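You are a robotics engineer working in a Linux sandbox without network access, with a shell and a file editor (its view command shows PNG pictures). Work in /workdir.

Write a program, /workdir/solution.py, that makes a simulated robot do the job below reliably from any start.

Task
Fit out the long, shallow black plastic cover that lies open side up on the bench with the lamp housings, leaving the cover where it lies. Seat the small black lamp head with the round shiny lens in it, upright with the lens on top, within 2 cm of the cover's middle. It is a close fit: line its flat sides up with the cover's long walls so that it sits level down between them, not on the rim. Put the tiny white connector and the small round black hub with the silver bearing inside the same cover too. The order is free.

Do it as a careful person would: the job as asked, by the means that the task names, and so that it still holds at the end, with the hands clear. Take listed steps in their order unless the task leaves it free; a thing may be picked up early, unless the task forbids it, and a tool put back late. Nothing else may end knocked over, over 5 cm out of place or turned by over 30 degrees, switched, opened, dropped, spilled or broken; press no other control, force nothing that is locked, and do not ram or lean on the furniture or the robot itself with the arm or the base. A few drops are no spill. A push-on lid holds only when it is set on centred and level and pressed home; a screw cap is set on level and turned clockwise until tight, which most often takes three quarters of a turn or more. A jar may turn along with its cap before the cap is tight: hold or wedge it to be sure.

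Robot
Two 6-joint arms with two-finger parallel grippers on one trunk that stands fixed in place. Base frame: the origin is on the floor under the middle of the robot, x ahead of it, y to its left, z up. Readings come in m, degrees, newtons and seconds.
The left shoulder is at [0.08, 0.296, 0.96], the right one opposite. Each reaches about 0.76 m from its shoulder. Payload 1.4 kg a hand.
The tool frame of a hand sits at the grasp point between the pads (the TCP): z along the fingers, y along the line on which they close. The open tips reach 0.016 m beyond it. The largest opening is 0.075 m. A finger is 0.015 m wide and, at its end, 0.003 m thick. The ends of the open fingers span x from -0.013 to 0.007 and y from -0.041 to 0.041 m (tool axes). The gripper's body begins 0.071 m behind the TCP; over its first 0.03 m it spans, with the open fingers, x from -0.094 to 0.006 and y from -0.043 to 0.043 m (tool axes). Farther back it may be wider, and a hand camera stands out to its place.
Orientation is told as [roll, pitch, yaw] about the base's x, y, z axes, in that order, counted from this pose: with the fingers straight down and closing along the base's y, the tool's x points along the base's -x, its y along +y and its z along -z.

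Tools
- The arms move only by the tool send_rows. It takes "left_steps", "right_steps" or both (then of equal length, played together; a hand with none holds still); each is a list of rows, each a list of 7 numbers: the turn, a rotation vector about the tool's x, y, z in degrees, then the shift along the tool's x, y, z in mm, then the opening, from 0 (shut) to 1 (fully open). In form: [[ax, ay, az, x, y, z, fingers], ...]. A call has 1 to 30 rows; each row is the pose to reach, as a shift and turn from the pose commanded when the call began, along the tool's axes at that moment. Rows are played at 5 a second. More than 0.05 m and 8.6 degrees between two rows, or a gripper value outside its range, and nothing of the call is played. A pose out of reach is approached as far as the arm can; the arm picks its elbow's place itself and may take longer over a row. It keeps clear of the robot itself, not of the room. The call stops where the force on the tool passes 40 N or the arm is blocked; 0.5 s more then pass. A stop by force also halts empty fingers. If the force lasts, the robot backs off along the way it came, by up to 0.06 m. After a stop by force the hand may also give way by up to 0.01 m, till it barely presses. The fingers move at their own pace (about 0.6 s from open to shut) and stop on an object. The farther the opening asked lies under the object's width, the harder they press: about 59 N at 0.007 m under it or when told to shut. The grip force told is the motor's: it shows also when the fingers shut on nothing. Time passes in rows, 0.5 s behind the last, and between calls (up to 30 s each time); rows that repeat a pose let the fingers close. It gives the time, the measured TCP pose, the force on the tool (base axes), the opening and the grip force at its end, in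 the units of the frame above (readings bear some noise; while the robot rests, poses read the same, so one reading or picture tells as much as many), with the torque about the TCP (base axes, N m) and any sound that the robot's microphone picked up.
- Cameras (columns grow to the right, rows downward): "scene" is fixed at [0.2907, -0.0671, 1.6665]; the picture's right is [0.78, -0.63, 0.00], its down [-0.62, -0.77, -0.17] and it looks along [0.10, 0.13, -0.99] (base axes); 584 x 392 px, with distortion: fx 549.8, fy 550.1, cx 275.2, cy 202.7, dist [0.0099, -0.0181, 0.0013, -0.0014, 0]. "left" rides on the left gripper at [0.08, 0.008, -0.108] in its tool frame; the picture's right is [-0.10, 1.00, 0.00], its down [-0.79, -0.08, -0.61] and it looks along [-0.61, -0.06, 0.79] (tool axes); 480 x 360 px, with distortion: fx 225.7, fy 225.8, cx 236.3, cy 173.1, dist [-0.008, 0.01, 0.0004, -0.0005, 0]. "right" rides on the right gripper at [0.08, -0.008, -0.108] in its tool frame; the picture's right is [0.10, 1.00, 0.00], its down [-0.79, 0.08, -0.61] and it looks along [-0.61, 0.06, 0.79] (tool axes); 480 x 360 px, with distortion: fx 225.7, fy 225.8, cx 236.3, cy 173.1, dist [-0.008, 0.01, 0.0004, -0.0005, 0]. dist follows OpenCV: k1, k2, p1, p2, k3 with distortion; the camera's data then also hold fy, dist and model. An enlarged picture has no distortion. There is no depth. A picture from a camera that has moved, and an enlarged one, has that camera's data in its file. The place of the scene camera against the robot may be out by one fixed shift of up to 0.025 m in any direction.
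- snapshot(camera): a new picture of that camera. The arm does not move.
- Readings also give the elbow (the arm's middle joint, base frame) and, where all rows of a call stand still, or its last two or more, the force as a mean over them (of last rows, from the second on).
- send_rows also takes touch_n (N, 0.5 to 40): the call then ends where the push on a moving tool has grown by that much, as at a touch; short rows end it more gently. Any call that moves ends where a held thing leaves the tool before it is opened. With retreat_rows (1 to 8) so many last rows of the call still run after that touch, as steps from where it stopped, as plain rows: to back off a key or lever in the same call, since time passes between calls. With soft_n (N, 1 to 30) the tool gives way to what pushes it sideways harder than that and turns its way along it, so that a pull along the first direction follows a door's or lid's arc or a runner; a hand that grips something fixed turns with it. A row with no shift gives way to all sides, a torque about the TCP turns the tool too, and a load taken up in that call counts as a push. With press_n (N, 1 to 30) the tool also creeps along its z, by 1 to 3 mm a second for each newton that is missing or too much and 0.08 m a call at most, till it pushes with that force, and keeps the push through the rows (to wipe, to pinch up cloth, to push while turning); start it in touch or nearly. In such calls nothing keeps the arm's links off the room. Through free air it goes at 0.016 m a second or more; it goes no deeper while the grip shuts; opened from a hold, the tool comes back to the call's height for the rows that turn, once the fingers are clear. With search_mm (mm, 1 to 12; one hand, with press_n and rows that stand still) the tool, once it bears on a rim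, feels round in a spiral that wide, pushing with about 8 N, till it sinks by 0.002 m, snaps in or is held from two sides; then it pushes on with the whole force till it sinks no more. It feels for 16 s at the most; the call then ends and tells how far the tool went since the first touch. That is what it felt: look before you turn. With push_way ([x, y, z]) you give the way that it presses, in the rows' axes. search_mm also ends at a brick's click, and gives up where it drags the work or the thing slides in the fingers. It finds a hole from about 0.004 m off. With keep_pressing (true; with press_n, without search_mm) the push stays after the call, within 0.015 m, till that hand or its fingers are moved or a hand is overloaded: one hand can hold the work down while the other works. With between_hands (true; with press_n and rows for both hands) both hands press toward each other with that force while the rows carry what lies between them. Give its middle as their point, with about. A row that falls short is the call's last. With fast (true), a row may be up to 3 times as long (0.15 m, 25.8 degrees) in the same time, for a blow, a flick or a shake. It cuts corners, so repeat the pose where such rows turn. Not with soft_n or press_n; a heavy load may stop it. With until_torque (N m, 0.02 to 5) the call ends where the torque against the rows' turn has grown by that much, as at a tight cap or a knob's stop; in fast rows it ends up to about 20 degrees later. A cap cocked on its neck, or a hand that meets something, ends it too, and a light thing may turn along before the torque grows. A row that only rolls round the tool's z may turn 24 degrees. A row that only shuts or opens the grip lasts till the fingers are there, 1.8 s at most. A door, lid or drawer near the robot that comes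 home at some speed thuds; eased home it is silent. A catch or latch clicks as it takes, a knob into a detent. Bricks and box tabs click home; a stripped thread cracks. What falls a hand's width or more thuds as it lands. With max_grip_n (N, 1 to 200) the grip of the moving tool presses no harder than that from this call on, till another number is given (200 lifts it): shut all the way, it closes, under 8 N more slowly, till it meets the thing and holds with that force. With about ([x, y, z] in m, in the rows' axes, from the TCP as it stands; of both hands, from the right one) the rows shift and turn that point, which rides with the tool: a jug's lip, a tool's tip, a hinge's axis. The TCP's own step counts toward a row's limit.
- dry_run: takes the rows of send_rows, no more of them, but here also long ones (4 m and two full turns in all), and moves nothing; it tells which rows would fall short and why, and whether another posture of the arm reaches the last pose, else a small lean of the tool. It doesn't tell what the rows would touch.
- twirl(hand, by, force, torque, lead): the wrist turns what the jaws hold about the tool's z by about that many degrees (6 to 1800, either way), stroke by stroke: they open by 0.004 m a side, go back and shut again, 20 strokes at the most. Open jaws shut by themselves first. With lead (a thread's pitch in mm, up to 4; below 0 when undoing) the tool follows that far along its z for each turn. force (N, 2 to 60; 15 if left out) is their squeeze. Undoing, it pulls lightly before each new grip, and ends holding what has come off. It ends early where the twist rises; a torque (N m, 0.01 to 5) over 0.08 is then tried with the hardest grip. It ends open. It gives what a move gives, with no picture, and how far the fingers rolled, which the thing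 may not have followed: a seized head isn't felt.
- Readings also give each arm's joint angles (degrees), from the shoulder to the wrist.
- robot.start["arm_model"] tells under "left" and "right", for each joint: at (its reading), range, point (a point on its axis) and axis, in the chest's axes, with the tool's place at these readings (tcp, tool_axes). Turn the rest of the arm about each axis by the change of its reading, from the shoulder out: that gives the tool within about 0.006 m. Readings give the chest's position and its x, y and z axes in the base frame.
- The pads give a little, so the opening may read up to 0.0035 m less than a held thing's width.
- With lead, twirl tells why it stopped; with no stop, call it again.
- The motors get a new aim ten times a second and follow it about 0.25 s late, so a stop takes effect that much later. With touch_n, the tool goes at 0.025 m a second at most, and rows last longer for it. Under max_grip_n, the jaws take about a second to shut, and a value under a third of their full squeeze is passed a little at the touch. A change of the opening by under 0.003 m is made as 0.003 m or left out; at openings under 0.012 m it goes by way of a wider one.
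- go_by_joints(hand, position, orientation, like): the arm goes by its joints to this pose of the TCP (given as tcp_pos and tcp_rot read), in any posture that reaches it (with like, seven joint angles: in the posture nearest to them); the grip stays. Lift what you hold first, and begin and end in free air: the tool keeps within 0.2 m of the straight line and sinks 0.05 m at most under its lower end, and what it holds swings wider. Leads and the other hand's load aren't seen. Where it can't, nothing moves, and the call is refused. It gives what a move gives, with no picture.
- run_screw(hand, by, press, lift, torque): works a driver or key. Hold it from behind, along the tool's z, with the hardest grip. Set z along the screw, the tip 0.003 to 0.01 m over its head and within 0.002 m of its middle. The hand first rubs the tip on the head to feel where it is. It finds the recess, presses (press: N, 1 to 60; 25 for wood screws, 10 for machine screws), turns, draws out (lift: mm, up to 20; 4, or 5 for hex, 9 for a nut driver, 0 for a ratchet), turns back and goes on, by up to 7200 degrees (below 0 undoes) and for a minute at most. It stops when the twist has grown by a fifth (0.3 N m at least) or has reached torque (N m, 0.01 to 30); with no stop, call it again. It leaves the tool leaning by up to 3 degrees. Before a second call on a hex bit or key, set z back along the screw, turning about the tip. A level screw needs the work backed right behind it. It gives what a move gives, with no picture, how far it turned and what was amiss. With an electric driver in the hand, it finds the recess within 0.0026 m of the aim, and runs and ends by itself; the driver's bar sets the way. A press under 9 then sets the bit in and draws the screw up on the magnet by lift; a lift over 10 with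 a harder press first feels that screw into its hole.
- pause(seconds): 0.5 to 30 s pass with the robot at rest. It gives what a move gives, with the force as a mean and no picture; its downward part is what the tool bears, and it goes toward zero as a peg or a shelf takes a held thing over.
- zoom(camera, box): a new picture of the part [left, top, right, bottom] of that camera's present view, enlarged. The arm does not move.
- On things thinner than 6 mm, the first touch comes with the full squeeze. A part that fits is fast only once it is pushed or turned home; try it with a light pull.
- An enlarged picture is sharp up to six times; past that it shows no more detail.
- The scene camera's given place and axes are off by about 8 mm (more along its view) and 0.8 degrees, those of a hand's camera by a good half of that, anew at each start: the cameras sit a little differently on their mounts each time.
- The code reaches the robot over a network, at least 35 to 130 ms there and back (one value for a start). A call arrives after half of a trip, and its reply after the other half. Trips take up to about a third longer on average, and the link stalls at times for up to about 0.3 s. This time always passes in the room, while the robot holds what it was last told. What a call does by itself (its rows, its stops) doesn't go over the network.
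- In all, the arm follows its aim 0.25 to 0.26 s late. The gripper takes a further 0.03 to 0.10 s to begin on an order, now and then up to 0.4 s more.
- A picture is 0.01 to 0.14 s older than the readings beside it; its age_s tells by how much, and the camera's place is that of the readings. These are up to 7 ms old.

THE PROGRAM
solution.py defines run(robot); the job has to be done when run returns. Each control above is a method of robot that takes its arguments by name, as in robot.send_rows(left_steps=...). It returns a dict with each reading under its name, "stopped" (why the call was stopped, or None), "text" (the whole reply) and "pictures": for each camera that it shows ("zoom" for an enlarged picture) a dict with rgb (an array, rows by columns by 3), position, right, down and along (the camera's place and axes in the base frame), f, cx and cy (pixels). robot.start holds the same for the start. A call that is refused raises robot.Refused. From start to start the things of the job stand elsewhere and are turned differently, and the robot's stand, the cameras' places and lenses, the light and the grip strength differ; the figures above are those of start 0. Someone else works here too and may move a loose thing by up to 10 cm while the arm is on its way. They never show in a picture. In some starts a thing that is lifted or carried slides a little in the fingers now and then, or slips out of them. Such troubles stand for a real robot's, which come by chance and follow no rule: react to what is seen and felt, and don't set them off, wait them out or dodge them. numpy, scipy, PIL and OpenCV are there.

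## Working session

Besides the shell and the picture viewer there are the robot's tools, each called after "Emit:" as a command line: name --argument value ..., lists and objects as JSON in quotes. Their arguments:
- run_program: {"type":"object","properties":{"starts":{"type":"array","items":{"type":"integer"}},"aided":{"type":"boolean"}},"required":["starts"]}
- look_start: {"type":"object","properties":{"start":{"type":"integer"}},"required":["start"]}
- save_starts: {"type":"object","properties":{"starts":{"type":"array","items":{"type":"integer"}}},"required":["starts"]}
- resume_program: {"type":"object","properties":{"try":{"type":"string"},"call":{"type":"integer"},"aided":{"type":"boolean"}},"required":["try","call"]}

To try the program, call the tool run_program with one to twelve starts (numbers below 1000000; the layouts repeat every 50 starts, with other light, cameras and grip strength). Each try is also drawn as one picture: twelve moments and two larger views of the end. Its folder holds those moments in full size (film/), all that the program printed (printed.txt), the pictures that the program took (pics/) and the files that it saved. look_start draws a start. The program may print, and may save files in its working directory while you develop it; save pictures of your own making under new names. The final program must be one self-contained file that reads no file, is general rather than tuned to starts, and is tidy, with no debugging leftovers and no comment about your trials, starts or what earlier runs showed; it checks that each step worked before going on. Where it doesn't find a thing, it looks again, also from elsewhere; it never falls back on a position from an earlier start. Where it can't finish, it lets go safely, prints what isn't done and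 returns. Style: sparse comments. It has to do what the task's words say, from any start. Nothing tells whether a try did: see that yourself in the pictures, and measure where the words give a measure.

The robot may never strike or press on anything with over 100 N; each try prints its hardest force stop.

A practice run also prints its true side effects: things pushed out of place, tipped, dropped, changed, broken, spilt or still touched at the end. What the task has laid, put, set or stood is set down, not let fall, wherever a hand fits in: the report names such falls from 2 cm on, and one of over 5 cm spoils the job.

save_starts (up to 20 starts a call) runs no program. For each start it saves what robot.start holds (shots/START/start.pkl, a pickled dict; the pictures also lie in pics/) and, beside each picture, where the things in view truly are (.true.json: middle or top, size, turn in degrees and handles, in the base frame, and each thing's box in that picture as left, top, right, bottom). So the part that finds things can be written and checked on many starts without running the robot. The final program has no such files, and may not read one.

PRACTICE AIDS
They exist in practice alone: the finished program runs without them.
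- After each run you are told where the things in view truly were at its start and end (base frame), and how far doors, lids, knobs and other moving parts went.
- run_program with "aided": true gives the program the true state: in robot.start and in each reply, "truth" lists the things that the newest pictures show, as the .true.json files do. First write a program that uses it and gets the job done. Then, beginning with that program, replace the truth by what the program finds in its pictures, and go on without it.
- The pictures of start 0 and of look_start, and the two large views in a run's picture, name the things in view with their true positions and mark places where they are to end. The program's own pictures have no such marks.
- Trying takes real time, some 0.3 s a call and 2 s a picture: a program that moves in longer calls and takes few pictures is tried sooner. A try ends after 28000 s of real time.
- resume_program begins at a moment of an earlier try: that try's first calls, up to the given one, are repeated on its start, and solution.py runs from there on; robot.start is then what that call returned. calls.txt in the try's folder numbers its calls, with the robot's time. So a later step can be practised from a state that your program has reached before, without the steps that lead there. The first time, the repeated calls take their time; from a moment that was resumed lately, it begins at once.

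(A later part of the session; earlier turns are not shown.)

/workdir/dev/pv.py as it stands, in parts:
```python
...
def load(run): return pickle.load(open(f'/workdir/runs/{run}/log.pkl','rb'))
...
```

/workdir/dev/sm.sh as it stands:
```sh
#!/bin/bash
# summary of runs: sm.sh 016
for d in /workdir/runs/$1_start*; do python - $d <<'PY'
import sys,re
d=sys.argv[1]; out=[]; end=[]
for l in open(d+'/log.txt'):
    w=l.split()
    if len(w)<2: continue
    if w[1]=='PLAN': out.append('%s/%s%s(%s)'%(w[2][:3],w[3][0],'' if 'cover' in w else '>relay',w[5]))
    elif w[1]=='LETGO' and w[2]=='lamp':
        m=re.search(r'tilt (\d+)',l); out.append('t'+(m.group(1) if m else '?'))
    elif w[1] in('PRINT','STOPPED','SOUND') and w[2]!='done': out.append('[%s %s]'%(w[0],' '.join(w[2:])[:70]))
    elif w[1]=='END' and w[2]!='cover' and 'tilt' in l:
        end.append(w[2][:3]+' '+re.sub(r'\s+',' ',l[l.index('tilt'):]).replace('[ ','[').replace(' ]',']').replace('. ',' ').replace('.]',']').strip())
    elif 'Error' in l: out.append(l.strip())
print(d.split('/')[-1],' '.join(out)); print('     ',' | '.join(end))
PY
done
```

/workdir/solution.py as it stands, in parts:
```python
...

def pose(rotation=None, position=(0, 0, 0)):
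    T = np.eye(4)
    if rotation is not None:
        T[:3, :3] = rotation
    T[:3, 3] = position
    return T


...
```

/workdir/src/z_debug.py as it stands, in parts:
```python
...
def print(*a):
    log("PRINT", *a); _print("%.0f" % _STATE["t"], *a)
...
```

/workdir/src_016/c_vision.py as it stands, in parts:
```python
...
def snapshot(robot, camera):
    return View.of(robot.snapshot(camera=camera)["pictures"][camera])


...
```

```bash
cd /workdir && cat > dev/final_check.py <<'E'
import numpy as np, cv2, glob, json
# start: cover0, cover1, lamp, connector, hub
D={40:((.532,-.026,70),(.531,-.026,71),(.528,-.02,.791,161),(.499,-.068,.757),(.53,-.071,.77)),
41:((.535,-.052,43),(.534,-.052,44),(.536,-.042,.791,43),(.49,-.075,.757),(.512,-.09,.771)),
42:((.549,-.081,-142),(.551,-.083,-145),(.543,-.083,.791,-55),(.598,-.067,.757),(.579,-.047,.771)),
43:((.469,-.11,63),(.469,-.11,63),(.468,-.102,.791,152),(.432,-.146,.757),(.463,-.154,.77)),
44:((.558,-.04,-151),(.558,-.04,-151),(.553,-.037,.791,-152),(.527,-.037,.757),(.59,-.006,.77)),
45:((.461,-.103,49),(.46,-.103,50),(.461,-.093,.791,-40),(.417,-.13,.757),(.443,-.145,.77)),
46:((.472,-.069,158),(.472,-.068,158),(.469,-.061,.791,158),(.512,-.102,.757),(.517,-.073,.771)),
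47:((.47,.117,-52),(.468,.115,-53),(.468,.104,.791,-143),(.425,.144,.757),(.451,.16,.77)),
48:((.586,.013,43),(.586,.014,43),(.586,.021,.791,43),(.537,-.004,.757),(.561,-.028,.77)),
49:((.443,-.079,-161),(.444,-.079,-161),(.436,-.088,.791,-71),(.485,-.048,.757),(.488,-.079,.77))}
tiles=[]
for s,(c0,c,l,k,h) in D.items():
    a=np.radians(c[2]);R=np.array([[np.cos(a),np.sin(a)],[-np.sin(a),np.cos(a)]])
    rel=lambda p:(R@(np.array(p[:2])-c[:2])*1000).round(0)
    print(s,'cover moved %.0f mm %d deg'%(np.hypot(c[0]-c0[0],c[1]-c0[1])*1000,c[2]-c0[2]),'| lamp',rel(l),'off %.0f'%np.hypot(*rel(l)),'yaw',(l[3]-c[2]+45)%90-45,'| conn',rel(k),'| hub',rel(h))
    best=None
    for f in sorted(glob.glob(f'runs/041_start{s}/pics/*_zoom.json'))[::-1]:
        j=json.load(open(f))
        if j['position'][2]<1.4: continue
        im=cv2.imread(f[:-4]+'png');p=np.array([c[0],c[1],.775])-j['position']
        z=p@j['along'];u=p@j['right']/z*j['f']+j['cx'];v=p@j['down']/z*j['f']+j['cy']
        r=.115*j['f']/z
        if r*.6<u<im.shape[1]-r*.6 and r*.6<v<im.shape[0]-r*.6:
            t=cv2.getRectSubPix(im,(int(2*r),)*2,(float(u),float(v)));t=cv2.resize(t,(320,320),interpolation=cv2.INTER_CUBIC)
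            t=(255*(t/255.)**.55).astype(np.uint8)
            cv2.putText(t,f"{s} {f.split('/')[-1][:3]}/{sorted(glob.glob(f'runs/041_start{s}/pics/*.png'))[-1].split('/')[-1][:3]}",(4,16),0,.5,(0,255,255),1);best=t;break
    tiles.append(best if best is not None else np.zeros((320,320,3),np.uint8))
cv2.imwrite('v/final10.png',np.vstack([np.hstack(tiles[:5]),np.hstack(tiles[5:])]))
E
python dev/final_check.py; cmp solution.py runs/041_start40/solution.py && echo same
```

```text
40 cover moved 1 mm 1 deg | lamp [5. 5.] off 7 yaw 0 | conn [-50.  17.] | hub [-43. -14.]
41 cover moved 1 mm 1 deg | lamp [8. 6.] off 10 yaw -1 | conn [-48.  14.] | hub [-42. -12.]
42 cover moved 3 mm -3 deg | lamp [ 7. -5.] off 9 yaw 0 | conn [-48.  14.] | hub [-44. -13.]
43 cover moved 0 mm 0 deg | lamp [7. 5.] off 9 yaw -1 | conn [-49.  17.] | hub [-42. -15.]
44 cover moved 0 mm 0 deg | lamp [ 3. -5.] off 6 yaw -1 | conn [ 26. -18.] | hub [-44. -14.]
45 cover moved 1 mm 1 deg | lamp [8. 6.] off 10 yaw 0 | conn [-48.  16.] | hub [-43. -14.]
46 cover moved 1 mm 0 deg | lamp [ 5. -5.] off 7 yaw 0 | conn [-50.  17.] | hub [-44. -12.]
47 cover moved 3 mm -1 deg | lamp [ 9. -7.] off 11 yaw 0 | conn [-49. -17.] | hub [-46.  14.]
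48 cover moved 1 mm 0 deg | lamp [5. 5.] off 7 yaw 0 | conn [-48.  20.] | hub [-47. -14.]
49 cover moved 1 mm 0 deg | lamp [10.  6.] off 12 yaw 0 | conn [-49. -16.] | hub [-42.  14.]
same
```

View /workdir/runs/041_start47/film.png

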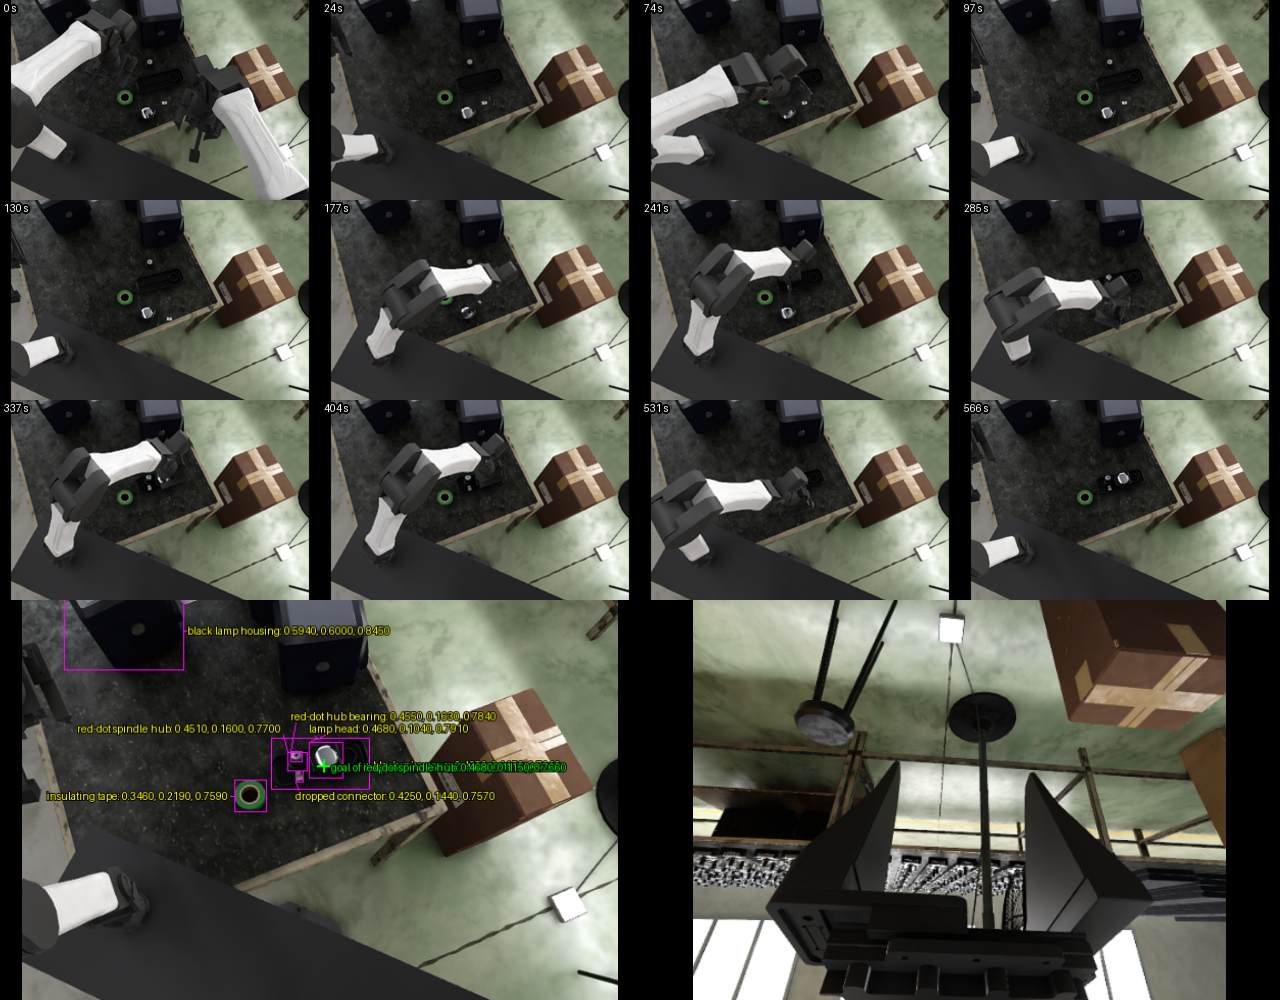

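View /workdir/v/final10.png

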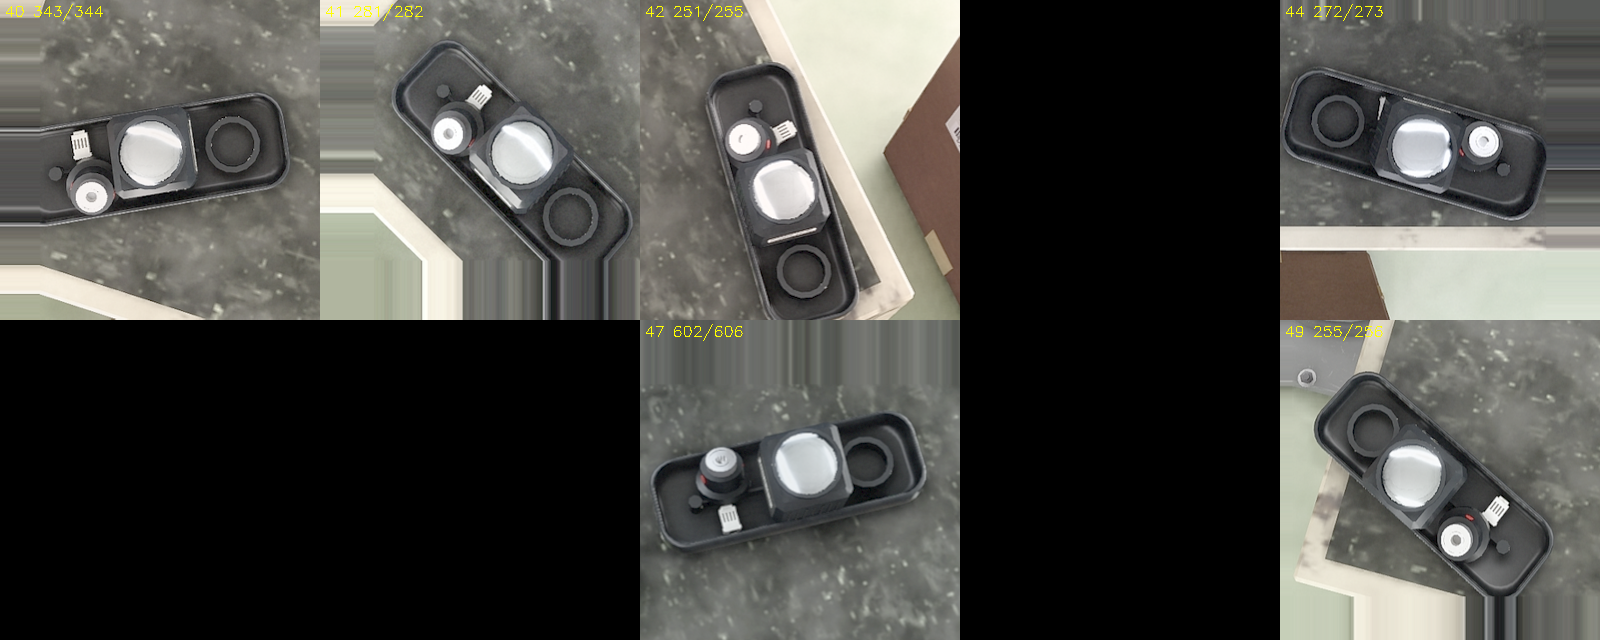

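```bash
cd /workdir && cat runs/041_start47/printed.txt; grep -n "def lean_by_lens" -A8 solution.py; grep -n "level_enough" solution.py; awk 'NR>300' runs/041_start47/calls.txt | cut -c1-110 | awk 'NR%6==0' | head -60
```

```text
the fingers do not get down to the connector
the connector is not where it was
the left hand does not get to its place
done
965:def lean_by_lens(y):
966-    """The tilt of the lamp head on the rib against a wall, from how far aside its lens is."""
967-    return (abs(y) - 3.7 * MM) / (44 * MM)
968-
969-
970-class Scene:
971-    """What lies where, in the scene camera's map."""
972-
973-    def __init__(self, robot):
976:        self.homes, self.level_enough = {}, 6 * DEG
1014:            level = max(tilts[0], np.mean(tilts)) < self.level_enough
1647:                scene.level_enough = min(scene.level_enough + 1 * DEG, 10 * DEG)
306 353.9 s send_rows
312 357.2 s send_rows
318 360.8 s send_rows
324 364.7 s send_rows
330 368.9 s send_rows
336 373.2 s send_rows
342 382.0 s snapshot
348 382.9 s zoom
354 392.8 s snapshot
360 398.9 s zoom
366 404.2 s zoom
372 407.9 s zoom
378 411.4 s send_rows
384 415.4 s send_rows
390 419.1 s send_rows
396 423.0 s send_rows
402 428.0 s zoom
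408 434.7 s zoom
414 435.4 s zoom
420 450.8 s zoom
426 455.7 s zoom
432 460.6 s zoom
438 464.1 s zoom
444 467.8 s send_rows
450 471.4 s send_rows
456 474.9 s send_rows
462 479.3 s send_rows
468 483.8 s send_rows
474 488.0 s send_rows
480 492.1 s send_rows
486 503.5 s go_by_joints
492 504.1 s zoom
498 517.0 s send_rows
504 521.9 s snapshot
510 527.0 s snapshot
516 531.2 s snapshot
522 535.7 s snapshot
528 539.6 s zoom
534 543.2 s zoom
540 547.0 s zoom
546 550.5 s zoom
552 554.2 s zoom
558 565.0 s go_by_joints
564 565.6 s zoom
```

```bash
cd /workdir && cat > dev/final_check2.py <<'E'
import numpy as np, cv2, glob, json
C={43:(.469,-.11),45:(.46,-.103),46:(.472,-.068),48:(.586,.014)}
tiles=[]
for s,c in C.items():
    fs=sorted(glob.glob(f'runs/041_start{s}/pics/*.json'))[-8:]
    best=(-1e9,None,None)
    for f in fs:
        j=json.load(open(f))
        if j['position'][2]<1.4: continue
        im=cv2.imread(f[:-4]+'png');p=np.array([c[0],c[1],.775])-j['position']
        z=p@j['along'];u=p@j['right']/z*j['f']+j['cx'];v=p@j['down']/z*j['f']+j['cy']
        r=.115*j['f']/z
        m=min(u,v,im.shape[1]-u,im.shape[0]-v)/r
        sc=min(m,.45)*1000+r/10
        if sc>best[0]:
            t=cv2.getRectSubPix(im,(int(2*r),)*2,(float(u),float(v)));t=cv2.resize(t,(360,360),interpolation=cv2.INTER_CUBIC)
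            best=(sc,(255*(t/255.)**.55).astype(np.uint8),f)
    t=best[1];cv2.putText(t,f"{s} {best[2].split('/')[-1][:3]}/{fs[-1].split('/')[-1][:3]}",(4,16),0,.5,(0,255,255),1);tiles.append(t)
cv2.imwrite('v/final4.png',np.hstack(tiles))
E
python dev/final_check2.py; sed -n 1600,1654p solution.py
```

```text
    def __init__(self, robot):
        self.robot, self.scene, self.arms = robot, Scene(robot), [Arm(robot, hand) for hand in SIDE]

    def left_to_do(self):
        return [name for name in PARTS if not self.scene.is_done(name)]

    def look_round(self, azimuths):
        """Sees the housings, and whatever the scene camera missed, from above the bench."""
        scene = self.scene
        for arm in self.arms:
            for azimuth in azimuths:
                arm.swing_to(azimuth * DEG * -SIDE[arm.hand])
                view = arm.look(scene.bench, scene.shapes())
                scene.housings.add(view, scene.bench, arm.hidden_in(view, scene.shapes()))
                if scene.missing():
                    sharp = mosaic(self.robot, arm.hand, 2)
                    sharp.T = view.T
                    for name in scene.missing():
                        scene.update(sharp, name, arm.in_the_way())
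            arm.park()

    def prepare(self):
        for arm in self.arms:
            arm.park()
            arm.calibrate()
        self.scene.survey()
        self.look_round((10, 40))

    def choose(self):
        if self.scene.missing():
            succeeds(self.robot, lambda: self.look_round((-15, 10, 35, 55)), tries=2)
        names = [name for name in self.left_to_do() if name in self.scene.things]
        return next_plan(self.scene, self.arms, names) if "cover" in self.scene.things else None

    def work(self):
        robot, scene = self.robot, self.scene
        for _ in range(MOST_ERRANDS):
            plan = self.left_to_do() and self.choose()
            if not plan:
                return
            errand = Errand(scene, plan)
            if not succeeds(robot, errand.run):
                errand.give_up()
            succeeds(robot, errand.withdraw, tries=3)
            scene.survey()
            if plan.name == "lamp" and scene.is_inside(scene.things.get("lamp", pose())):
                # It cannot be quite level on the rib, so each round asks for a little less.
                scene.level_enough = min(scene.level_enough + 1 * DEG, 10 * DEG)


def run(robot):
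    job = Job(robot)
    if succeeds(robot, job.prepare, tries=2):
        succeeds(robot, job.work, tries=2)
    print("not done: " + ", ".join(job.left_to_do()) if job.left_to_do() else "done")
```

View /workdir/v/final4.png

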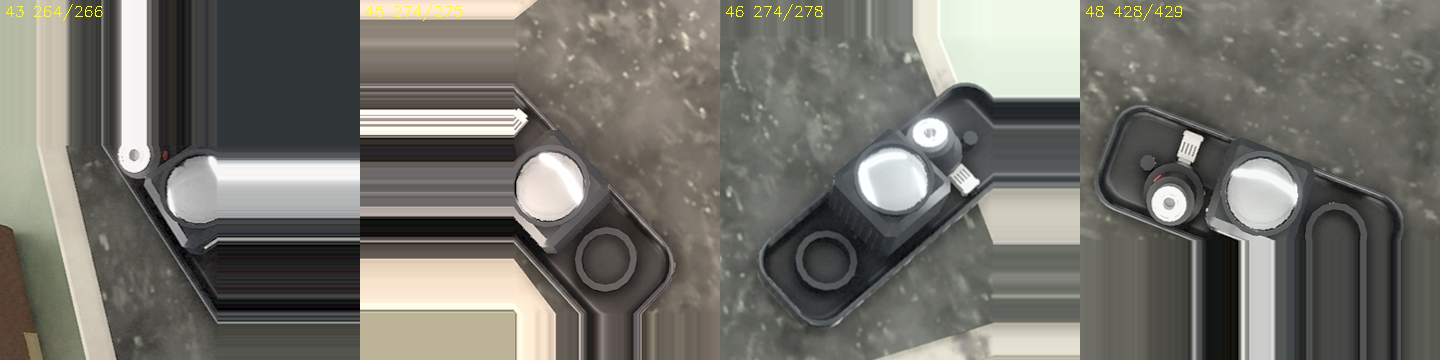

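```bash
cd /workdir && grep -n -i "tilt" src/z_debug.py dev/sm.sh | head; sed -n 400,420p solution.py; grep -n "^def \|^class \|    def " src/c_vision.py src/f_scene.py; sed -n 86,175p src/f_scene.py
```

```text
src/z_debug.py:39:    return "| true %s yaw %s tilt %s z %s%s" % (np.array(t["centre"][:2]) * 1000, t["yaw"], t["tilt"], np.array(t["foot_top_z"]) * 1000 - 750, rel)
dev/sm.sh:11:        m=re.search(r'tilt (\d+)',l); out.append('t'+(m.group(1) if m else '?'))
dev/sm.sh:13:    elif w[1]=='END' and w[2]!='cover' and 'tilt' in l:
dev/sm.sh:14:        end.append(w[2][:3]+' '+re.sub(r'\s+',' ',l[l.index('tilt'):]).replace('[ ','[').replace(' ]',']').replace('. ',' ').replace('.]',']').strip())
        scale = f / tile.f
        corner = centre - scale * tile.centre
        low = np.maximum(corner, 0).astype(int)
        high = np.minimum(corner + scale * np.array(tile.size), size).astype(int)
        region = np.s_[low[1]:high[1], low[0]:high[0]]
        inset = cv2.distanceTransform(np.pad(np.ones(np.subtract(tile.size[::-1], 4), np.uint8), 2), cv2.DIST_L2, 3)
        part, share = (cv2.warpAffine(image, np.c_[scale * np.eye(2), corner - low], high - low)
                       for image in (tile.rgb, inset))
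        usable = (share > 2) & (part[..., 1] < 200) & (coarse[region][..., 1] < 200)
        gain = (coarse[region][..., 1][usable].sum() + 1) / (part[..., 1][usable].sum() + 1)
        burnt = part.max(2, keepdims=True) > 245
        total[region] += np.where(burnt, np.maximum(part * gain, coarse[region]), part * gain) * share[..., None]
        weight[region] += share
    return View(total / weight[..., None], f, centre, whole.T, times)


def mosaic(robot, camera, times):
    whole = View.of(robot.snapshot(camera=camera)["pictures"][camera])
    size = np.array(whole.size)
    part = size * 1.07 / times
    corners = [(size - part) * (i, j) / (times - 1) for j in range(times) for i in range(times)]
src/c_vision.py:3:def blurred(image, sigma):
src/c_vision.py:7:def disc(radius):
src/c_vision.py:11:class View:
src/c_vision.py:14:    def __init__(self, rgb, f, centre, T, times=1):
src/c_vision.py:22:    def of(cls, picture):
src/c_vision.py:33:    def eye(self):
src/c_vision.py:36:    def project(self, points):
src/c_vision.py:40:    def shows(self, points, margin=2):
src/c_vision.py:44:    def rays(self, pixels):
src/c_vision.py:47:    def on_level(self, pixels, z):
src/c_vision.py:51:    def homography(self, z):
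src/c_vision.py:58:    def whiteness(self):
src/c_vision.py:63:    def slope(self, sigma, white):
src/c_vision.py:71:    def silhouette(self, shape, T):
src/c_vision.py:78:def tints(rgb):
src/c_vision.py:84:def zoom(robot, camera, box):
src/c_vision.py:88:def close_up(robot, camera, view, shape, T, margin):
src/c_vision.py:103:def stitched(whole, tiles, times):
src/c_vision.py:125:def mosaic(robot, camera, times):
src/c_vision.py:133:class Raster:
src/c_vision.py:136:    def __init__(self, cell):
src/c_vision.py:141:    def index(self, points):
src/c_vision.py:144:    def position(self, index):
src/c_vision.py:147:    def read(self, image, points):
src/c_vision.py:151:    def rectify(self, view, image, z, outside=None):
src/c_vision.py:156:    def smooth(self, view, image, z):
src/c_vision.py:160:    def seen(self, view, z):
src/c_vision.py:163:    def project(self, view, mask, z):
src/c_vision.py:170:    def outline(self, T, outline):
src/c_vision.py:181:def light_outline(view, corners, T):
src/c_vision.py:188:def visible_edges(view, shape, T, others=()):
src/c_vision.py:199:def edge_scores(view, shape, visible, poses, blur):
src/c_vision.py:215:def search(score, T, cov, trust=150):
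src/c_vision.py:230:def match(view, shape, T, cov, others):
src/c_vision.py:237:def fit(view, name, T, cov, others=()):
src/c_vision.py:250:def peaks(image, count, radius):
src/c_vision.py:260:def mean_over(image, mask):
src/c_vision.py:264:def light_discs(view, z, radius, area):
src/c_vision.py:275:def white_specks(view, area):
src/c_vision.py:283:def bluish_oblongs(view, half_x, half_y, area, band=12 * MM):
src/c_vision.py:303:def guesses(view, name, area):
src/f_scene.py:15:def askew(name, tilt, height):
src/f_scene.py:20:def lean_by_lens(y):
src/f_scene.py:25:class Scene:
src/f_scene.py:28:    def __init__(self, robot):
src/f_scene.py:34:    def shapes(self, but=None):
src/f_scene.py:37:    def in_cover(self, T):
src/f_scene.py:40:    def is_inside(self, T):
src/f_scene.py:43:    def overhang(self, side):
src/f_scene.py:48:    def settled(self, name, T):
src/f_scene.py:61:    def is_done(self, name):
src/f_scene.py:78:    def is_loose(self, name):
src/f_scene.py:83:    def leeway(self, name, times=1):
src/f_scene.py:88:    def update(self, view, name, hidden=()):
src/f_scene.py:103:    def times_missed(self, name, T):
src/f_scene.py:106:    def update_cover(self, view):
src/f_scene.py:116:    def find(self, view, name, hidden):
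src/f_scene.py:132:    def supposed(self, view, name, T):
src/f_scene.py:142:    def missing(self):
src/f_scene.py:145:    def survey(self):
src/f_scene.py:161:    def is_screened(self, view, name):
        return cov + askew(name, 2 * times, 1.5) + spread(tilt=2) if self.is_loose(name) else cov

    def update(self, view, name, hidden=()):
        """Looks for a thing where it was last, and all over the bench unless it is plainly there."""
        T, score = self.things.get(name), 0.0
        if T is not None:
            start = T if self.is_loose(name) else upright(*T[:2, 3], yaw_of(T))
            T, score = fit(view, name, start, self.leeway(name), self.shapes(but=name))
            if score < CONVINCING[name] and self.is_screened(view, name):
                return
            del self.things[name]
        found = [(T, score + 0.03)] if score >= CONVINCING[name] else []
        if score < PLAIN[name]:
            found += self.find(view, name, hidden)
        if found:
            self.things[name] = max(found, key=lambda find: find[1] - 0.05 * self.times_missed(name, find[0]))[0]

    def times_missed(self, name, T):
        return sum(distance(T, place) < 15 * MM for place in self.sought_in_vain[name])

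    def update_cover(self, view):
        """What lies in the cover has gone wherever the cover went."""
        contents = [name for name in PARTS if name in self.things and self.is_inside(self.things[name])]
        before = self.things.get("cover")
        self.update(view, "cover")
        if contents and "cover" in self.things:
            move = self.things["cover"] @ inverse(before)
            if abs(yaw_of(move)) < np.pi / 2:
                self.things.update({name: move @ self.things[name] for name in contents})

    def find(self, view, name, hidden):
        """Looks for a thing on the mat as far as that is known, and then on the rest of the bench."""
        free = COARSE.seen(view, BENCH)
        if name != "cover":
            for shape, T in [*self.shapes(but="cover"), *hidden]:
                free &= ~grown(COARSE.project(view, view.silhouette(shape, T) > 0, BENCH + HEIGHT[name]), 1)
        near = grown(self.bench.mat, 35 if name == "cover" else 15)
        for area, caution in ((near, 0.0), (self.bench.outskirts & ~near, 0.12)):
            if (area & free).any():
                found = [fit(view, name, *self.supposed(view, name, T), [*self.shapes(), *hidden])
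                         for T in guesses(view, name, area & free)]
                found = [(T, score) for T, score in found if score > STRIKING[name] + caution]
                if found:
                    return found
        return []

    def supposed(self, view, name, T):
        """The pose and doubt from which to fit a thing that seems to stand at T."""
        ray = np.r_[0, 0, 0, (T[:3, 3] - view.eye) / (view.eye[2] - BENCH)]
        if self.camera_rise is None:
            return T, ROUGHLY[name] + np.outer(ray, ray) * (20 * MM) ** 2
        if name == "cover" or not self.is_inside(T):
            return T, ROUGHLY[name]
        higher = shifted(T, -ray[3:] * (FLOOR if name == "connector" else RIB))
        return self.settled(name, higher), ROUGHLY[name] + askew(name, 8, 2)

    def missing(self):
        return [name for name in SHAPES if name not in self.things]

    def survey(self):
        view = mosaic(self.robot, "scene", 3)
        if self.camera_rise is None:
            # The cover's known size tells how high the camera truly hangs.
            self.bench = Bench(view)
            self.update(view, "cover")
            self.camera_rise = BENCH - self.things["cover"][2, 3] if self.things else 0.0
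        view.T = raised(view.T, self.camera_rise)
        self.bench = Bench(view)
        self.update_cover(view)
        for name in ("lamp", "connector", "hub"):
            self.update(view, name)
        covered = sum((view.silhouette(*part) for part in self.shapes()), np.zeros(view.size[::-1], np.uint8))
        self.bench.leave_out(grown(COARSE.project(view, covered > 0, BENCH), 2))
        self.housings.add(view, self.bench, covered > 0)

    def is_screened(self, view, name):
        """Whether a small part that has been put in may be out of this view's sight."""
        if name not in ("hub", "connector") or not self.is_done(name):
            return False
        corners = apply(self.things[name], SHAPES[name].solids[-1])
        hidden = [shape.hides(T, corners, view.eye) for shape, T in self.shapes(but=name)]
        return np.any(hidden) or not view.shows(corners).all()
```

```bash
cd /workdir && cp solution.py dev/solution_final.py && cat > solution.py <<'E'
def run(robot):
    for t in robot.snapshot(camera="scene")["truth"]:
        if any(w in t["name"] for w in ("lamp head", "cover", "connector", "spindle")):
            print(t["name"], t["centre"], "yaw", t["yaw"], "tilt", t["tilt"], "z", t["foot_top_z"])
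E
sed -n 25,39p src/z_debug.py; for s in 40 41 42 43 44 45 46 47 48 49; do echo $s $(tail -1 runs/041_start$s/calls.txt | cut -c1-60); done
```

```text
            _STATE["t"] = r.get("t", _STATE["t"]); _STATE["last"] = r; _STATE["calls"] = _STATE.get("calls", 0) + 1
            for t in r.get("truth", []) or []:
                if t["name"] in _NAMES: _STATE["truth"][_NAMES[t["name"]]] = t
            if r.get("stopped"): log("STOPPED", r["stopped"])
            if r.get("sound") or r.get("sounds"): log("SOUND", r.get("sound"), r.get("sounds"))
            return r
        return g
def _tr(name):
    t = _STATE["truth"].get(name)
    if t is None: return ""
    c = _STATE["truth"].get("cover"); rel = ""
    if c and name != "cover":
        p = apply(inverse(upright(*c["centre"][:2], c["yaw"] * DEG)), t["centre"]) * 1000
        if abs(p[0]) < 110 and abs(p[1]) < 45: rel = " rel %s" % p
    return "| true %s yaw %s tilt %s z %s%s" % (np.array(t["centre"][:2]) * 1000, t["yaw"], t["tilt"], np.array(t["foot_top_z"]) * 1000 - 750, rel)
40 311 318.3 s zoom
41 254 287.5 s zoom
42 228 256.9 s zoom
43 238 244.0 s zoom
44 244 246.4 s zoom
45 247 294.4 s zoom
46 249 283.3 s zoom
47 568 566.0 s zoom
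48 395 381.6 s zoom
49 227 253.6 s zoom
```

Emit:
resume_program --try "041_start47" --call 568 --aided true

```text
start 47: the program ran to its end; ended at 566 s after 1 calls; force stops 0; side effects: none; picture: runs/042_start47/film.png
truly, at the start (base frame, m): lamp head middle [0.315, 0.108, 0.778], turned 179.0 degrees; black yoke cover middle [0.47, 0.117, 0.761], turned -52.0 degrees; dropped connector middle [0.391, 0.064, 0.753], turned -62.0 degrees; red-dot spindle hub middle [0.528, 0.187, 0.761], turned 42.0 degrees; insulating tape middle [0.346, 0.219, 0.759], turned 45.0 degrees; red-dot hub bearing middle [0.528, 0.187, 0.775], slid to 0.0 (shut 0.0, open 0.007); black lamp housing middle [0.677, 0.202, 0.845], turned 31.0 degrees
truly, at the end (base frame, m): lamp head middle [0.468, 0.104, 0.791], turned -143.0 degrees; black yoke cover middle [0.468, 0.115, 0.761], turned -53.0 degrees; dropped connector middle [0.425, 0.144, 0.757], turned 37.0 degrees; red-dot spindle hub middle [0.451, 0.16, 0.77], turned 51.0 degrees; insulating tape middle [0.346, 0.219, 0.759], turned 45.0 degrees; black lamp housing middle [0.594, 0.6, 0.845], turned 55.0 degrees; red-dot hub bearing middle [0.455, 0.163, 0.784], slid to 0.0 (shut 0.0, open 0.007)
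truly, parts that move: red-dot hub bearing slides from 0 (shut) to 7 (open) mm: 0 at the start, 0 to 0 on the way, 0 at the end
lamp head [0.468, 0.104, 0.791] yaw -143.0 tilt 7 z [0.759, 0.822]
black yoke cover [0.468, 0.115, 0.761] yaw -53.0 tilt 0 z [0.75, 0.772]
dropped connector [0.425, 0.144, 0.757] yaw 37.0 tilt 0 z [0.754, 0.76]
red-dot spindle hub [0.451, 0.16, 0.77] yaw 51.0 tilt 18 z [0.753, 0.788]
```

Emit:
resume_program --try "041_start49" --call 227 --aided true

```text
start 49: the program ran to its end; ended at 254 s after 1 calls; force stops 0; side effects: none; picture: runs/043_start49/film.png
truly, at the start (base frame, m): lamp head middle [0.262, 0.07, 0.778], turned 20.0 degrees; black yoke cover middle [0.443, -0.079, 0.761], turned -161.0 degrees; dropped connector middle [0.344, 0.089, 0.753], turned 99.0 degrees; red-dot spindle hub middle [0.53, 0.068, 0.761], turned -92.0 degrees; insulating tape middle [0.311, 0.184, 0.759], turned 45.0 degrees; red-dot hub bearing middle [0.53, 0.068, 0.775], slid to 0.0 (shut 0.0, open 0.007); black lamp housing middle [0.642, 0.167, 0.845], turned 31.0 degrees
truly, at the end (base frame, m): lamp head middle [0.436, -0.088, 0.791], turned -71.0 degrees; black yoke cover middle [0.444, -0.079, 0.761], turned -161.0 degrees; dropped connector middle [0.485, -0.048, 0.757], turned 110.0 degrees; red-dot spindle hub middle [0.488, -0.079, 0.77], turned -150.0 degrees; black lamp housing middle [0.559, 0.564, 0.845], turned 55.0 degrees; insulating tape middle [0.311, 0.184, 0.759], turned 45.0 degrees
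truly, parts that move: red-dot hub bearing slides from 0 (shut) to 7 (open) mm: 0 at the start, 0 to 0 on the way, 0 at the end
lamp head [0.436, -0.088, 0.791] yaw -71.0 tilt 5 z [0.76, 0.821]
black yoke cover [0.444, -0.079, 0.761] yaw -161.0 tilt 0 z [0.75, 0.772]
dropped connector [0.485, -0.048, 0.757] yaw 110.0 tilt 0 z [0.754, 0.76]
red-dot spindle hub [0.488, -0.079, 0.77] yaw -150.0 tilt 18 z [0.753, 0.788]
```

Emit:
resume_program --try "041_start40" --call 311 --aided true

```text
start 40: the program ran to its end; ended at 318 s after 1 calls; force stops 0; side effects: none; picture: runs/044_start40/film.png
truly, at the start (base frame, m): lamp head middle [0.331, 0.078, 0.778], turned 160.0 degrees; black yoke cover middle [0.532, -0.026, 0.761], turned 70.0 degrees; dropped connector middle [0.399, 0.032, 0.753], turned 178.0 degrees; red-dot spindle hub middle [0.574, 0.271, 0.761], turned 125.0 degrees; insulating tape middle [0.382, 0.184, 0.759], turned 45.0 degrees; red-dot hub bearing middle [0.574, 0.271, 0.775], slid to 0.0 (shut 0.0, open 0.007); black lamp housing middle [0.713, 0.167, 0.845], turned 31.0 degrees
truly, at the end (base frame, m): lamp head middle [0.528, -0.02, 0.791], turned 161.0 degrees; black yoke cover middle [0.531, -0.026, 0.761], turned 71.0 degrees; dropped connector middle [0.499, -0.068, 0.757], turned 163.0 degrees; red-dot spindle hub middle [0.53, -0.071, 0.77], turned 139.0 degrees; black lamp housing middle [0.63, 0.564, 0.845], turned 55.0 degrees; insulating tape middle [0.382, 0.184, 0.759], turned 45.0 degrees
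truly, parts that move: red-dot hub bearing slides from 0 (shut) to 7 (open) mm: 0 at the start, 0 to 0 on the way, 0 at the end
lamp head [0.528, -0.02, 0.791] yaw 161.0 tilt 2 z [0.762, 0.82]
black yoke cover [0.531, -0.026, 0.761] yaw 71.0 tilt 0 z [0.75, 0.772]
dropped connector [0.499, -0.068, 0.757] yaw 163.0 tilt 0 z [0.754, 0.76]
red-dot spindle hub [0.53, -0.071, 0.77] yaw 139.0 tilt 17 z [0.752, 0.789]
```

Emit:
resume_program --try "041_start41" --call 254 --aided true

```text
start 41: the program ran to its end; ended at 288 s after 1 calls; force stops 0; side effects: none; picture: runs/045_start41/film.png
truly, at the start (base frame, m): lamp head middle [0.417, 0.052, 0.778], turned 32.0 degrees; black yoke cover middle [0.535, -0.052, 0.761], turned 43.0 degrees; dropped connector middle [0.341, -0.052, 0.753], turned 173.0 degrees; red-dot spindle hub middle [0.445, 0.142, 0.761], turned -167.0 degrees; insulating tape middle [0.346, 0.148, 0.759], turned 45.0 degrees; red-dot hub bearing middle [0.445, 0.142, 0.775], slid to 0.0 (shut 0.0, open 0.007); black lamp housing middle [0.677, 0.131, 0.845], turned 31.0 degrees
truly, at the end (base frame, m): lamp head middle [0.536, -0.042, 0.791], turned 43.0 degrees; black yoke cover middle [0.534, -0.052, 0.761], turned 44.0 degrees; dropped connector middle [0.49, -0.075, 0.757], turned 136.0 degrees; red-dot spindle hub middle [0.512, -0.09, 0.771], turned 145.0 degrees; black lamp housing middle [0.594, 0.529, 0.845], turned 55.0 degrees; insulating tape middle [0.346, 0.148, 0.759], turned 45.0 degrees
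truly, parts that move: red-dot hub bearing slides from 0 (shut) to 7 (open) mm: 0 at the start, 0 to 0 on the way, 0 at the end
lamp head [0.536, -0.042, 0.791] yaw 43.0 tilt 7 z [0.759, 0.822]
black yoke cover [0.534, -0.052, 0.761] yaw 44.0 tilt 0 z [0.75, 0.772]
dropped connector [0.49, -0.075, 0.757] yaw 136.0 tilt 0 z [0.754, 0.76]
red-dot spindle hub [0.512, -0.09, 0.771] yaw 145.0 tilt 18 z [0.753, 0.788]
```

Emit:
resume_program --try "041_start42" --call 228 --aided true

```text
start 42: the program ran to its end; ended at 257 s after 1 calls; force stops 0; side effects: none; picture: runs/046_start42/film.png
truly, at the start (base frame, m): lamp head middle [0.412, 0.074, 0.778], turned -63.0 degrees; black yoke cover middle [0.549, -0.081, 0.761], turned -142.0 degrees; dropped connector middle [0.44, 0.129, 0.753], turned -86.0 degrees; red-dot spindle hub middle [0.63, 0.094, 0.761], turned -123.0 degrees; insulating tape middle [0.382, 0.184, 0.759], turned 45.0 degrees; red-dot hub bearing middle [0.63, 0.094, 0.775], slid to 0.0 (shut 0.0, open 0.007); black lamp housing middle [0.713, 0.167, 0.845], turned 31.0 degrees
truly, at the end (base frame, m): lamp head middle [0.543, -0.083, 0.791], turned -55.0 degrees; black yoke cover middle [0.551, -0.083, 0.761], turned -145.0 degrees; dropped connector middle [0.598, -0.067, 0.757], turned -42.0 degrees; red-dot spindle hub middle [0.579, -0.047, 0.771], turned -167.0 degrees; black lamp housing middle [0.63, 0.564, 0.845], turned 55.0 degrees; insulating tape middle [0.382, 0.184, 0.759], turned 45.0 degrees
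truly, parts that move: red-dot hub bearing slides from 0 (shut) to 7 (open) mm: 0 at the start, 0 to 0 on the way, 0 at the end
lamp head [0.543, -0.083, 0.791] yaw -55.0 tilt 2 z [0.762, 0.82]
black yoke cover [0.551, -0.083, 0.761] yaw -145.0 tilt 0 z [0.75, 0.772]
dropped connector [0.598, -0.067, 0.757] yaw -42.0 tilt 0 z [0.754, 0.76]
red-dot spindle hub [0.579, -0.047, 0.771] yaw -167.0 tilt 18 z [0.752, 0.789]
```

Emit:
resume_program --try "041_start43" --call 238 --aided true

```text
start 43: the program ran to its end; ended at 244 s after 1 calls; force stops 0; side effects: none; picture: runs/047_start43/film.png
truly, at the start (base frame, m): lamp head middle [0.31, 0.009, 0.778], turned 153.0 degrees; black yoke cover middle [0.469, -0.11, 0.761], turned 63.0 degrees; dropped connector middle [0.423, -0.016, 0.753], turned -80.0 degrees; red-dot spindle hub middle [0.479, 0.238, 0.761], turned -145.0 degrees; insulating tape middle [0.347, 0.148, 0.759], turned 45.0 degrees; red-dot hub bearing middle [0.479, 0.238, 0.775], slid to 0.0 (shut 0.0, open 0.007); black lamp housing middle [0.678, 0.131, 0.845], turned 31.0 degrees
truly, at the end (base frame, m): lamp head middle [0.468, -0.102, 0.791], turned 152.0 degrees; black yoke cover middle [0.469, -0.11, 0.761], turned 63.0 degrees; dropped connector middle [0.432, -0.146, 0.757], turned 160.0 degrees; red-dot spindle hub middle [0.463, -0.154, 0.77], turned -154.0 degrees; black lamp housing middle [0.595, 0.529, 0.845], turned 55.0 degrees; insulating tape middle [0.347, 0.148, 0.759], turned 45.0 degrees
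truly, parts that move: red-dot hub bearing slides from 0 (shut) to 7 (open) mm: 0 at the start, 0 to 0 on the way, 0 at the end
lamp head [0.468, -0.102, 0.791] yaw 152.0 tilt 3 z [0.761, 0.82]
black yoke cover [0.469, -0.11, 0.761] yaw 63.0 tilt 0 z [0.75, 0.772]
dropped connector [0.432, -0.146, 0.757] yaw 160.0 tilt 0 z [0.754, 0.76]
red-dot spindle hub [0.463, -0.154, 0.77] yaw -154.0 tilt 17 z [0.751, 0.789]
```

Emit:
resume_program --try "041_start44" --call 244 --aided true

```text
start 44: the program ran to its end; ended at 247 s after 1 calls; force stops 0; side effects: none; picture: runs/048_start44/film.png
truly, at the start (base frame, m): lamp head middle [0.301, 0.037, 0.778], turned -83.0 degrees; black yoke cover middle [0.558, -0.04, 0.761], turned -151.0 degrees; dropped connector middle [0.482, 0.041, 0.753], turned -28.0 degrees; red-dot spindle hub middle [0.514, 0.235, 0.761], turned -47.0 degrees; insulating tape middle [0.347, 0.148, 0.759], turned 45.0 degrees; red-dot hub bearing middle [0.514, 0.235, 0.775], slid to 0.0 (shut 0.0, open 0.007); black lamp housing middle [0.678, 0.131, 0.845], turned 31.0 degrees
truly, at the end (base frame, m): lamp head middle [0.553, -0.037, 0.791], turned -152.0 degrees; black yoke cover middle [0.558, -0.04, 0.761], turned -151.0 degrees; dropped connector middle [0.527, -0.037, 0.757], turned -53.0 degrees; red-dot spindle hub middle [0.59, -0.006, 0.77], turned -20.0 degrees; black lamp housing middle [0.595, 0.529, 0.845], turned 55.0 degrees; insulating tape middle [0.347, 0.148, 0.759], turned 45.0 degrees
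truly, parts that move: red-dot hub bearing slides from 0 (shut) to 7 (open) mm: 0 at the start, 0 to 0 on the way, 0 at the end
lamp head [0.553, -0.037, 0.791] yaw -152.0 tilt 3 z [0.761, 0.82]
black yoke cover [0.558, -0.04, 0.761] yaw -151.0 tilt 0 z [0.75, 0.772]
dropped connector [0.527, -0.037, 0.757] yaw -53.0 tilt 0 z [0.754, 0.76]
red-dot spindle hub [0.59, -0.006, 0.77] yaw -20.0 tilt 18 z [0.751, 0.789]
```

Emit:
resume_program --try "041_start45" --call 247 --aided true

```text
start 45: the program ran to its end; ended at 295 s after 1 calls; force stops 0; side effects: none; picture: runs/049_start45/film.png
truly, at the start (base frame, m): lamp head middle [0.483, 0.061, 0.778], turned -90.0 degrees; black yoke cover middle [0.461, -0.103, 0.761], turned 49.0 degrees; dropped connector middle [0.337, -0.055, 0.753], turned -166.0 degrees; red-dot spindle hub middle [0.407, 0.17, 0.761], turned 80.0 degrees; red-dot hub bearing middle [0.407, 0.17, 0.775], slid to 0.0 (shut 0.0, open 0.007); insulating tape middle [0.276, 0.148, 0.759], turned 45.0 degrees; black lamp housing middle [0.607, 0.131, 0.845], turned 31.0 degrees; black lamp housing middle [0.524, 0.529, 0.845], turned 55.0 degrees; black lamp housing middle [0.749, 0.273, 0.845], turned 36.0 degrees
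truly, at the end (base frame, m): lamp head middle [0.461, -0.093, 0.791], turned -40.0 degrees; black yoke cover middle [0.46, -0.103, 0.761], turned 50.0 degrees; dropped connector middle [0.417, -0.13, 0.757], turned 145.0 degrees; red-dot spindle hub middle [0.443, -0.145, 0.77], turned 92.0 degrees; black lamp housing middle [0.524, 0.529, 0.845], turned 55.0 degrees; insulating tape middle [0.276, 0.148, 0.759], turned 45.0 degrees
truly, parts that move: red-dot hub bearing slides from 0 (shut) to 7 (open) mm: 0 at the start, 0 to 0 on the way, 0 at the end
lamp head [0.461, -0.093, 0.791] yaw -40.0 tilt 4 z [0.761, 0.821]
black yoke cover [0.46, -0.103, 0.761] yaw 50.0 tilt 0 z [0.75, 0.772]
dropped connector [0.417, -0.13, 0.757] yaw 145.0 tilt 0 z [0.754, 0.76]
red-dot spindle hub [0.443, -0.145, 0.77] yaw 92.0 tilt 18 z [0.751, 0.789]
```

Emit:
resume_program --try "041_start46" --call 249 --aided true

```text
start 46: the program ran to its end; ended at 283 s after 1 calls; force stops 0; side effects: none; picture: runs/050_start46/film.png
truly, at the start (base frame, m): lamp head middle [0.47, 0.119, 0.778], turned -179.0 degrees; black yoke cover middle [0.472, -0.069, 0.761], turned 158.0 degrees; dropped connector middle [0.375, -0.114, 0.752], turned 12.0 degrees; red-dot spindle hub middle [0.362, 0.137, 0.761], turned -48.0 degrees; red-dot hub bearing middle [0.362, 0.137, 0.775], slid to 0.0 (shut 0.0, open 0.007); insulating tape middle [0.311, 0.184, 0.759], turned 45.0 degrees; black lamp housing middle [0.642, 0.167, 0.845], turned 31.0 degrees
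truly, at the end (base frame, m): lamp head middle [0.469, -0.061, 0.791], turned 158.0 degrees; black yoke cover middle [0.472, -0.068, 0.761], turned 158.0 degrees; dropped connector middle [0.512, -0.102, 0.757], turned 68.0 degrees; red-dot spindle hub middle [0.517, -0.073, 0.771], turned -72.0 degrees; black lamp housing middle [0.559, 0.564, 0.845], turned 55.0 degrees; insulating tape middle [0.311, 0.184, 0.759], turned 45.0 degrees
truly, parts that move: red-dot hub bearing slides from 0 (shut) to 7 (open) mm: 0 at the start, 0 to 0 on the way, 0 at the end
lamp head [0.469, -0.061, 0.791] yaw 158.0 tilt 4 z [0.761, 0.821]
black yoke cover [0.472, -0.068, 0.761] yaw 158.0 tilt 0 z [0.75, 0.772]
dropped connector [0.512, -0.102, 0.757] yaw 68.0 tilt 0 z [0.754, 0.76]
red-dot spindle hub [0.517, -0.073, 0.771] yaw -72.0 tilt 19 z [0.751, 0.79]
```

Emit:
resume_program --try "041_start48" --call 395 --aided true

```text
start 48: the program ran to its end; ended at 382 s after 1 calls; force stops 0; side effects: none; picture: runs/051_start48/film.png
truly, at the start (base frame, m): lamp head middle [0.458, 0.052, 0.778], turned 78.0 degrees; black yoke cover middle [0.586, 0.013, 0.761], turned 43.0 degrees; dropped connector middle [0.323, 0.015, 0.752], turned -128.0 degrees; red-dot spindle hub middle [0.508, 0.224, 0.761], turned -103.0 degrees; insulating tape middle [0.417, 0.148, 0.759], turned 45.0 degrees; red-dot hub bearing middle [0.508, 0.224, 0.775], slid to 0.0 (shut 0.0, open 0.007)
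truly, at the end (base frame, m): lamp head middle [0.586, 0.021, 0.791], turned 43.0 degrees; black yoke cover middle [0.586, 0.014, 0.761], turned 43.0 degrees; dropped connector middle [0.537, -0.004, 0.757], turned -47.0 degrees; red-dot spindle hub middle [0.561, -0.028, 0.77], turned -82.0 degrees; black lamp housing middle [0.665, 0.529, 0.845], turned 55.0 degrees
truly, parts that move: red-dot hub bearing slides from 0 (shut) to 7 (open) mm: 0 at the start, 0 to 0 on the way, 0 at the end
lamp head [0.586, 0.021, 0.791] yaw 43.0 tilt 3 z [0.761, 0.82]
black yoke cover [0.586, 0.014, 0.761] yaw 43.0 tilt 0 z [0.75, 0.772]
dropped connector [0.537, -0.004, 0.757] yaw -47.0 tilt 0 z [0.754, 0.76]
red-dot spindle hub [0.561, -0.028, 0.77] yaw -82.0 tilt 17 z [0.752, 0.789]
```

```bash
cd /workdir && cp dev/solution_final.py solution.py && cmp solution.py runs/041_start40/solution.py && cmp solution.py runs/041_start49/solution.py && echo "identical to the tested program" && python -m py_compile solution.py && wc -l solution.py && grep -c "^def run" solution.py && grep -n -E "open\(|pickle|truth|imwrite" solution.py
```

```text
identical to the tested program
1654 solution.py
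1
```

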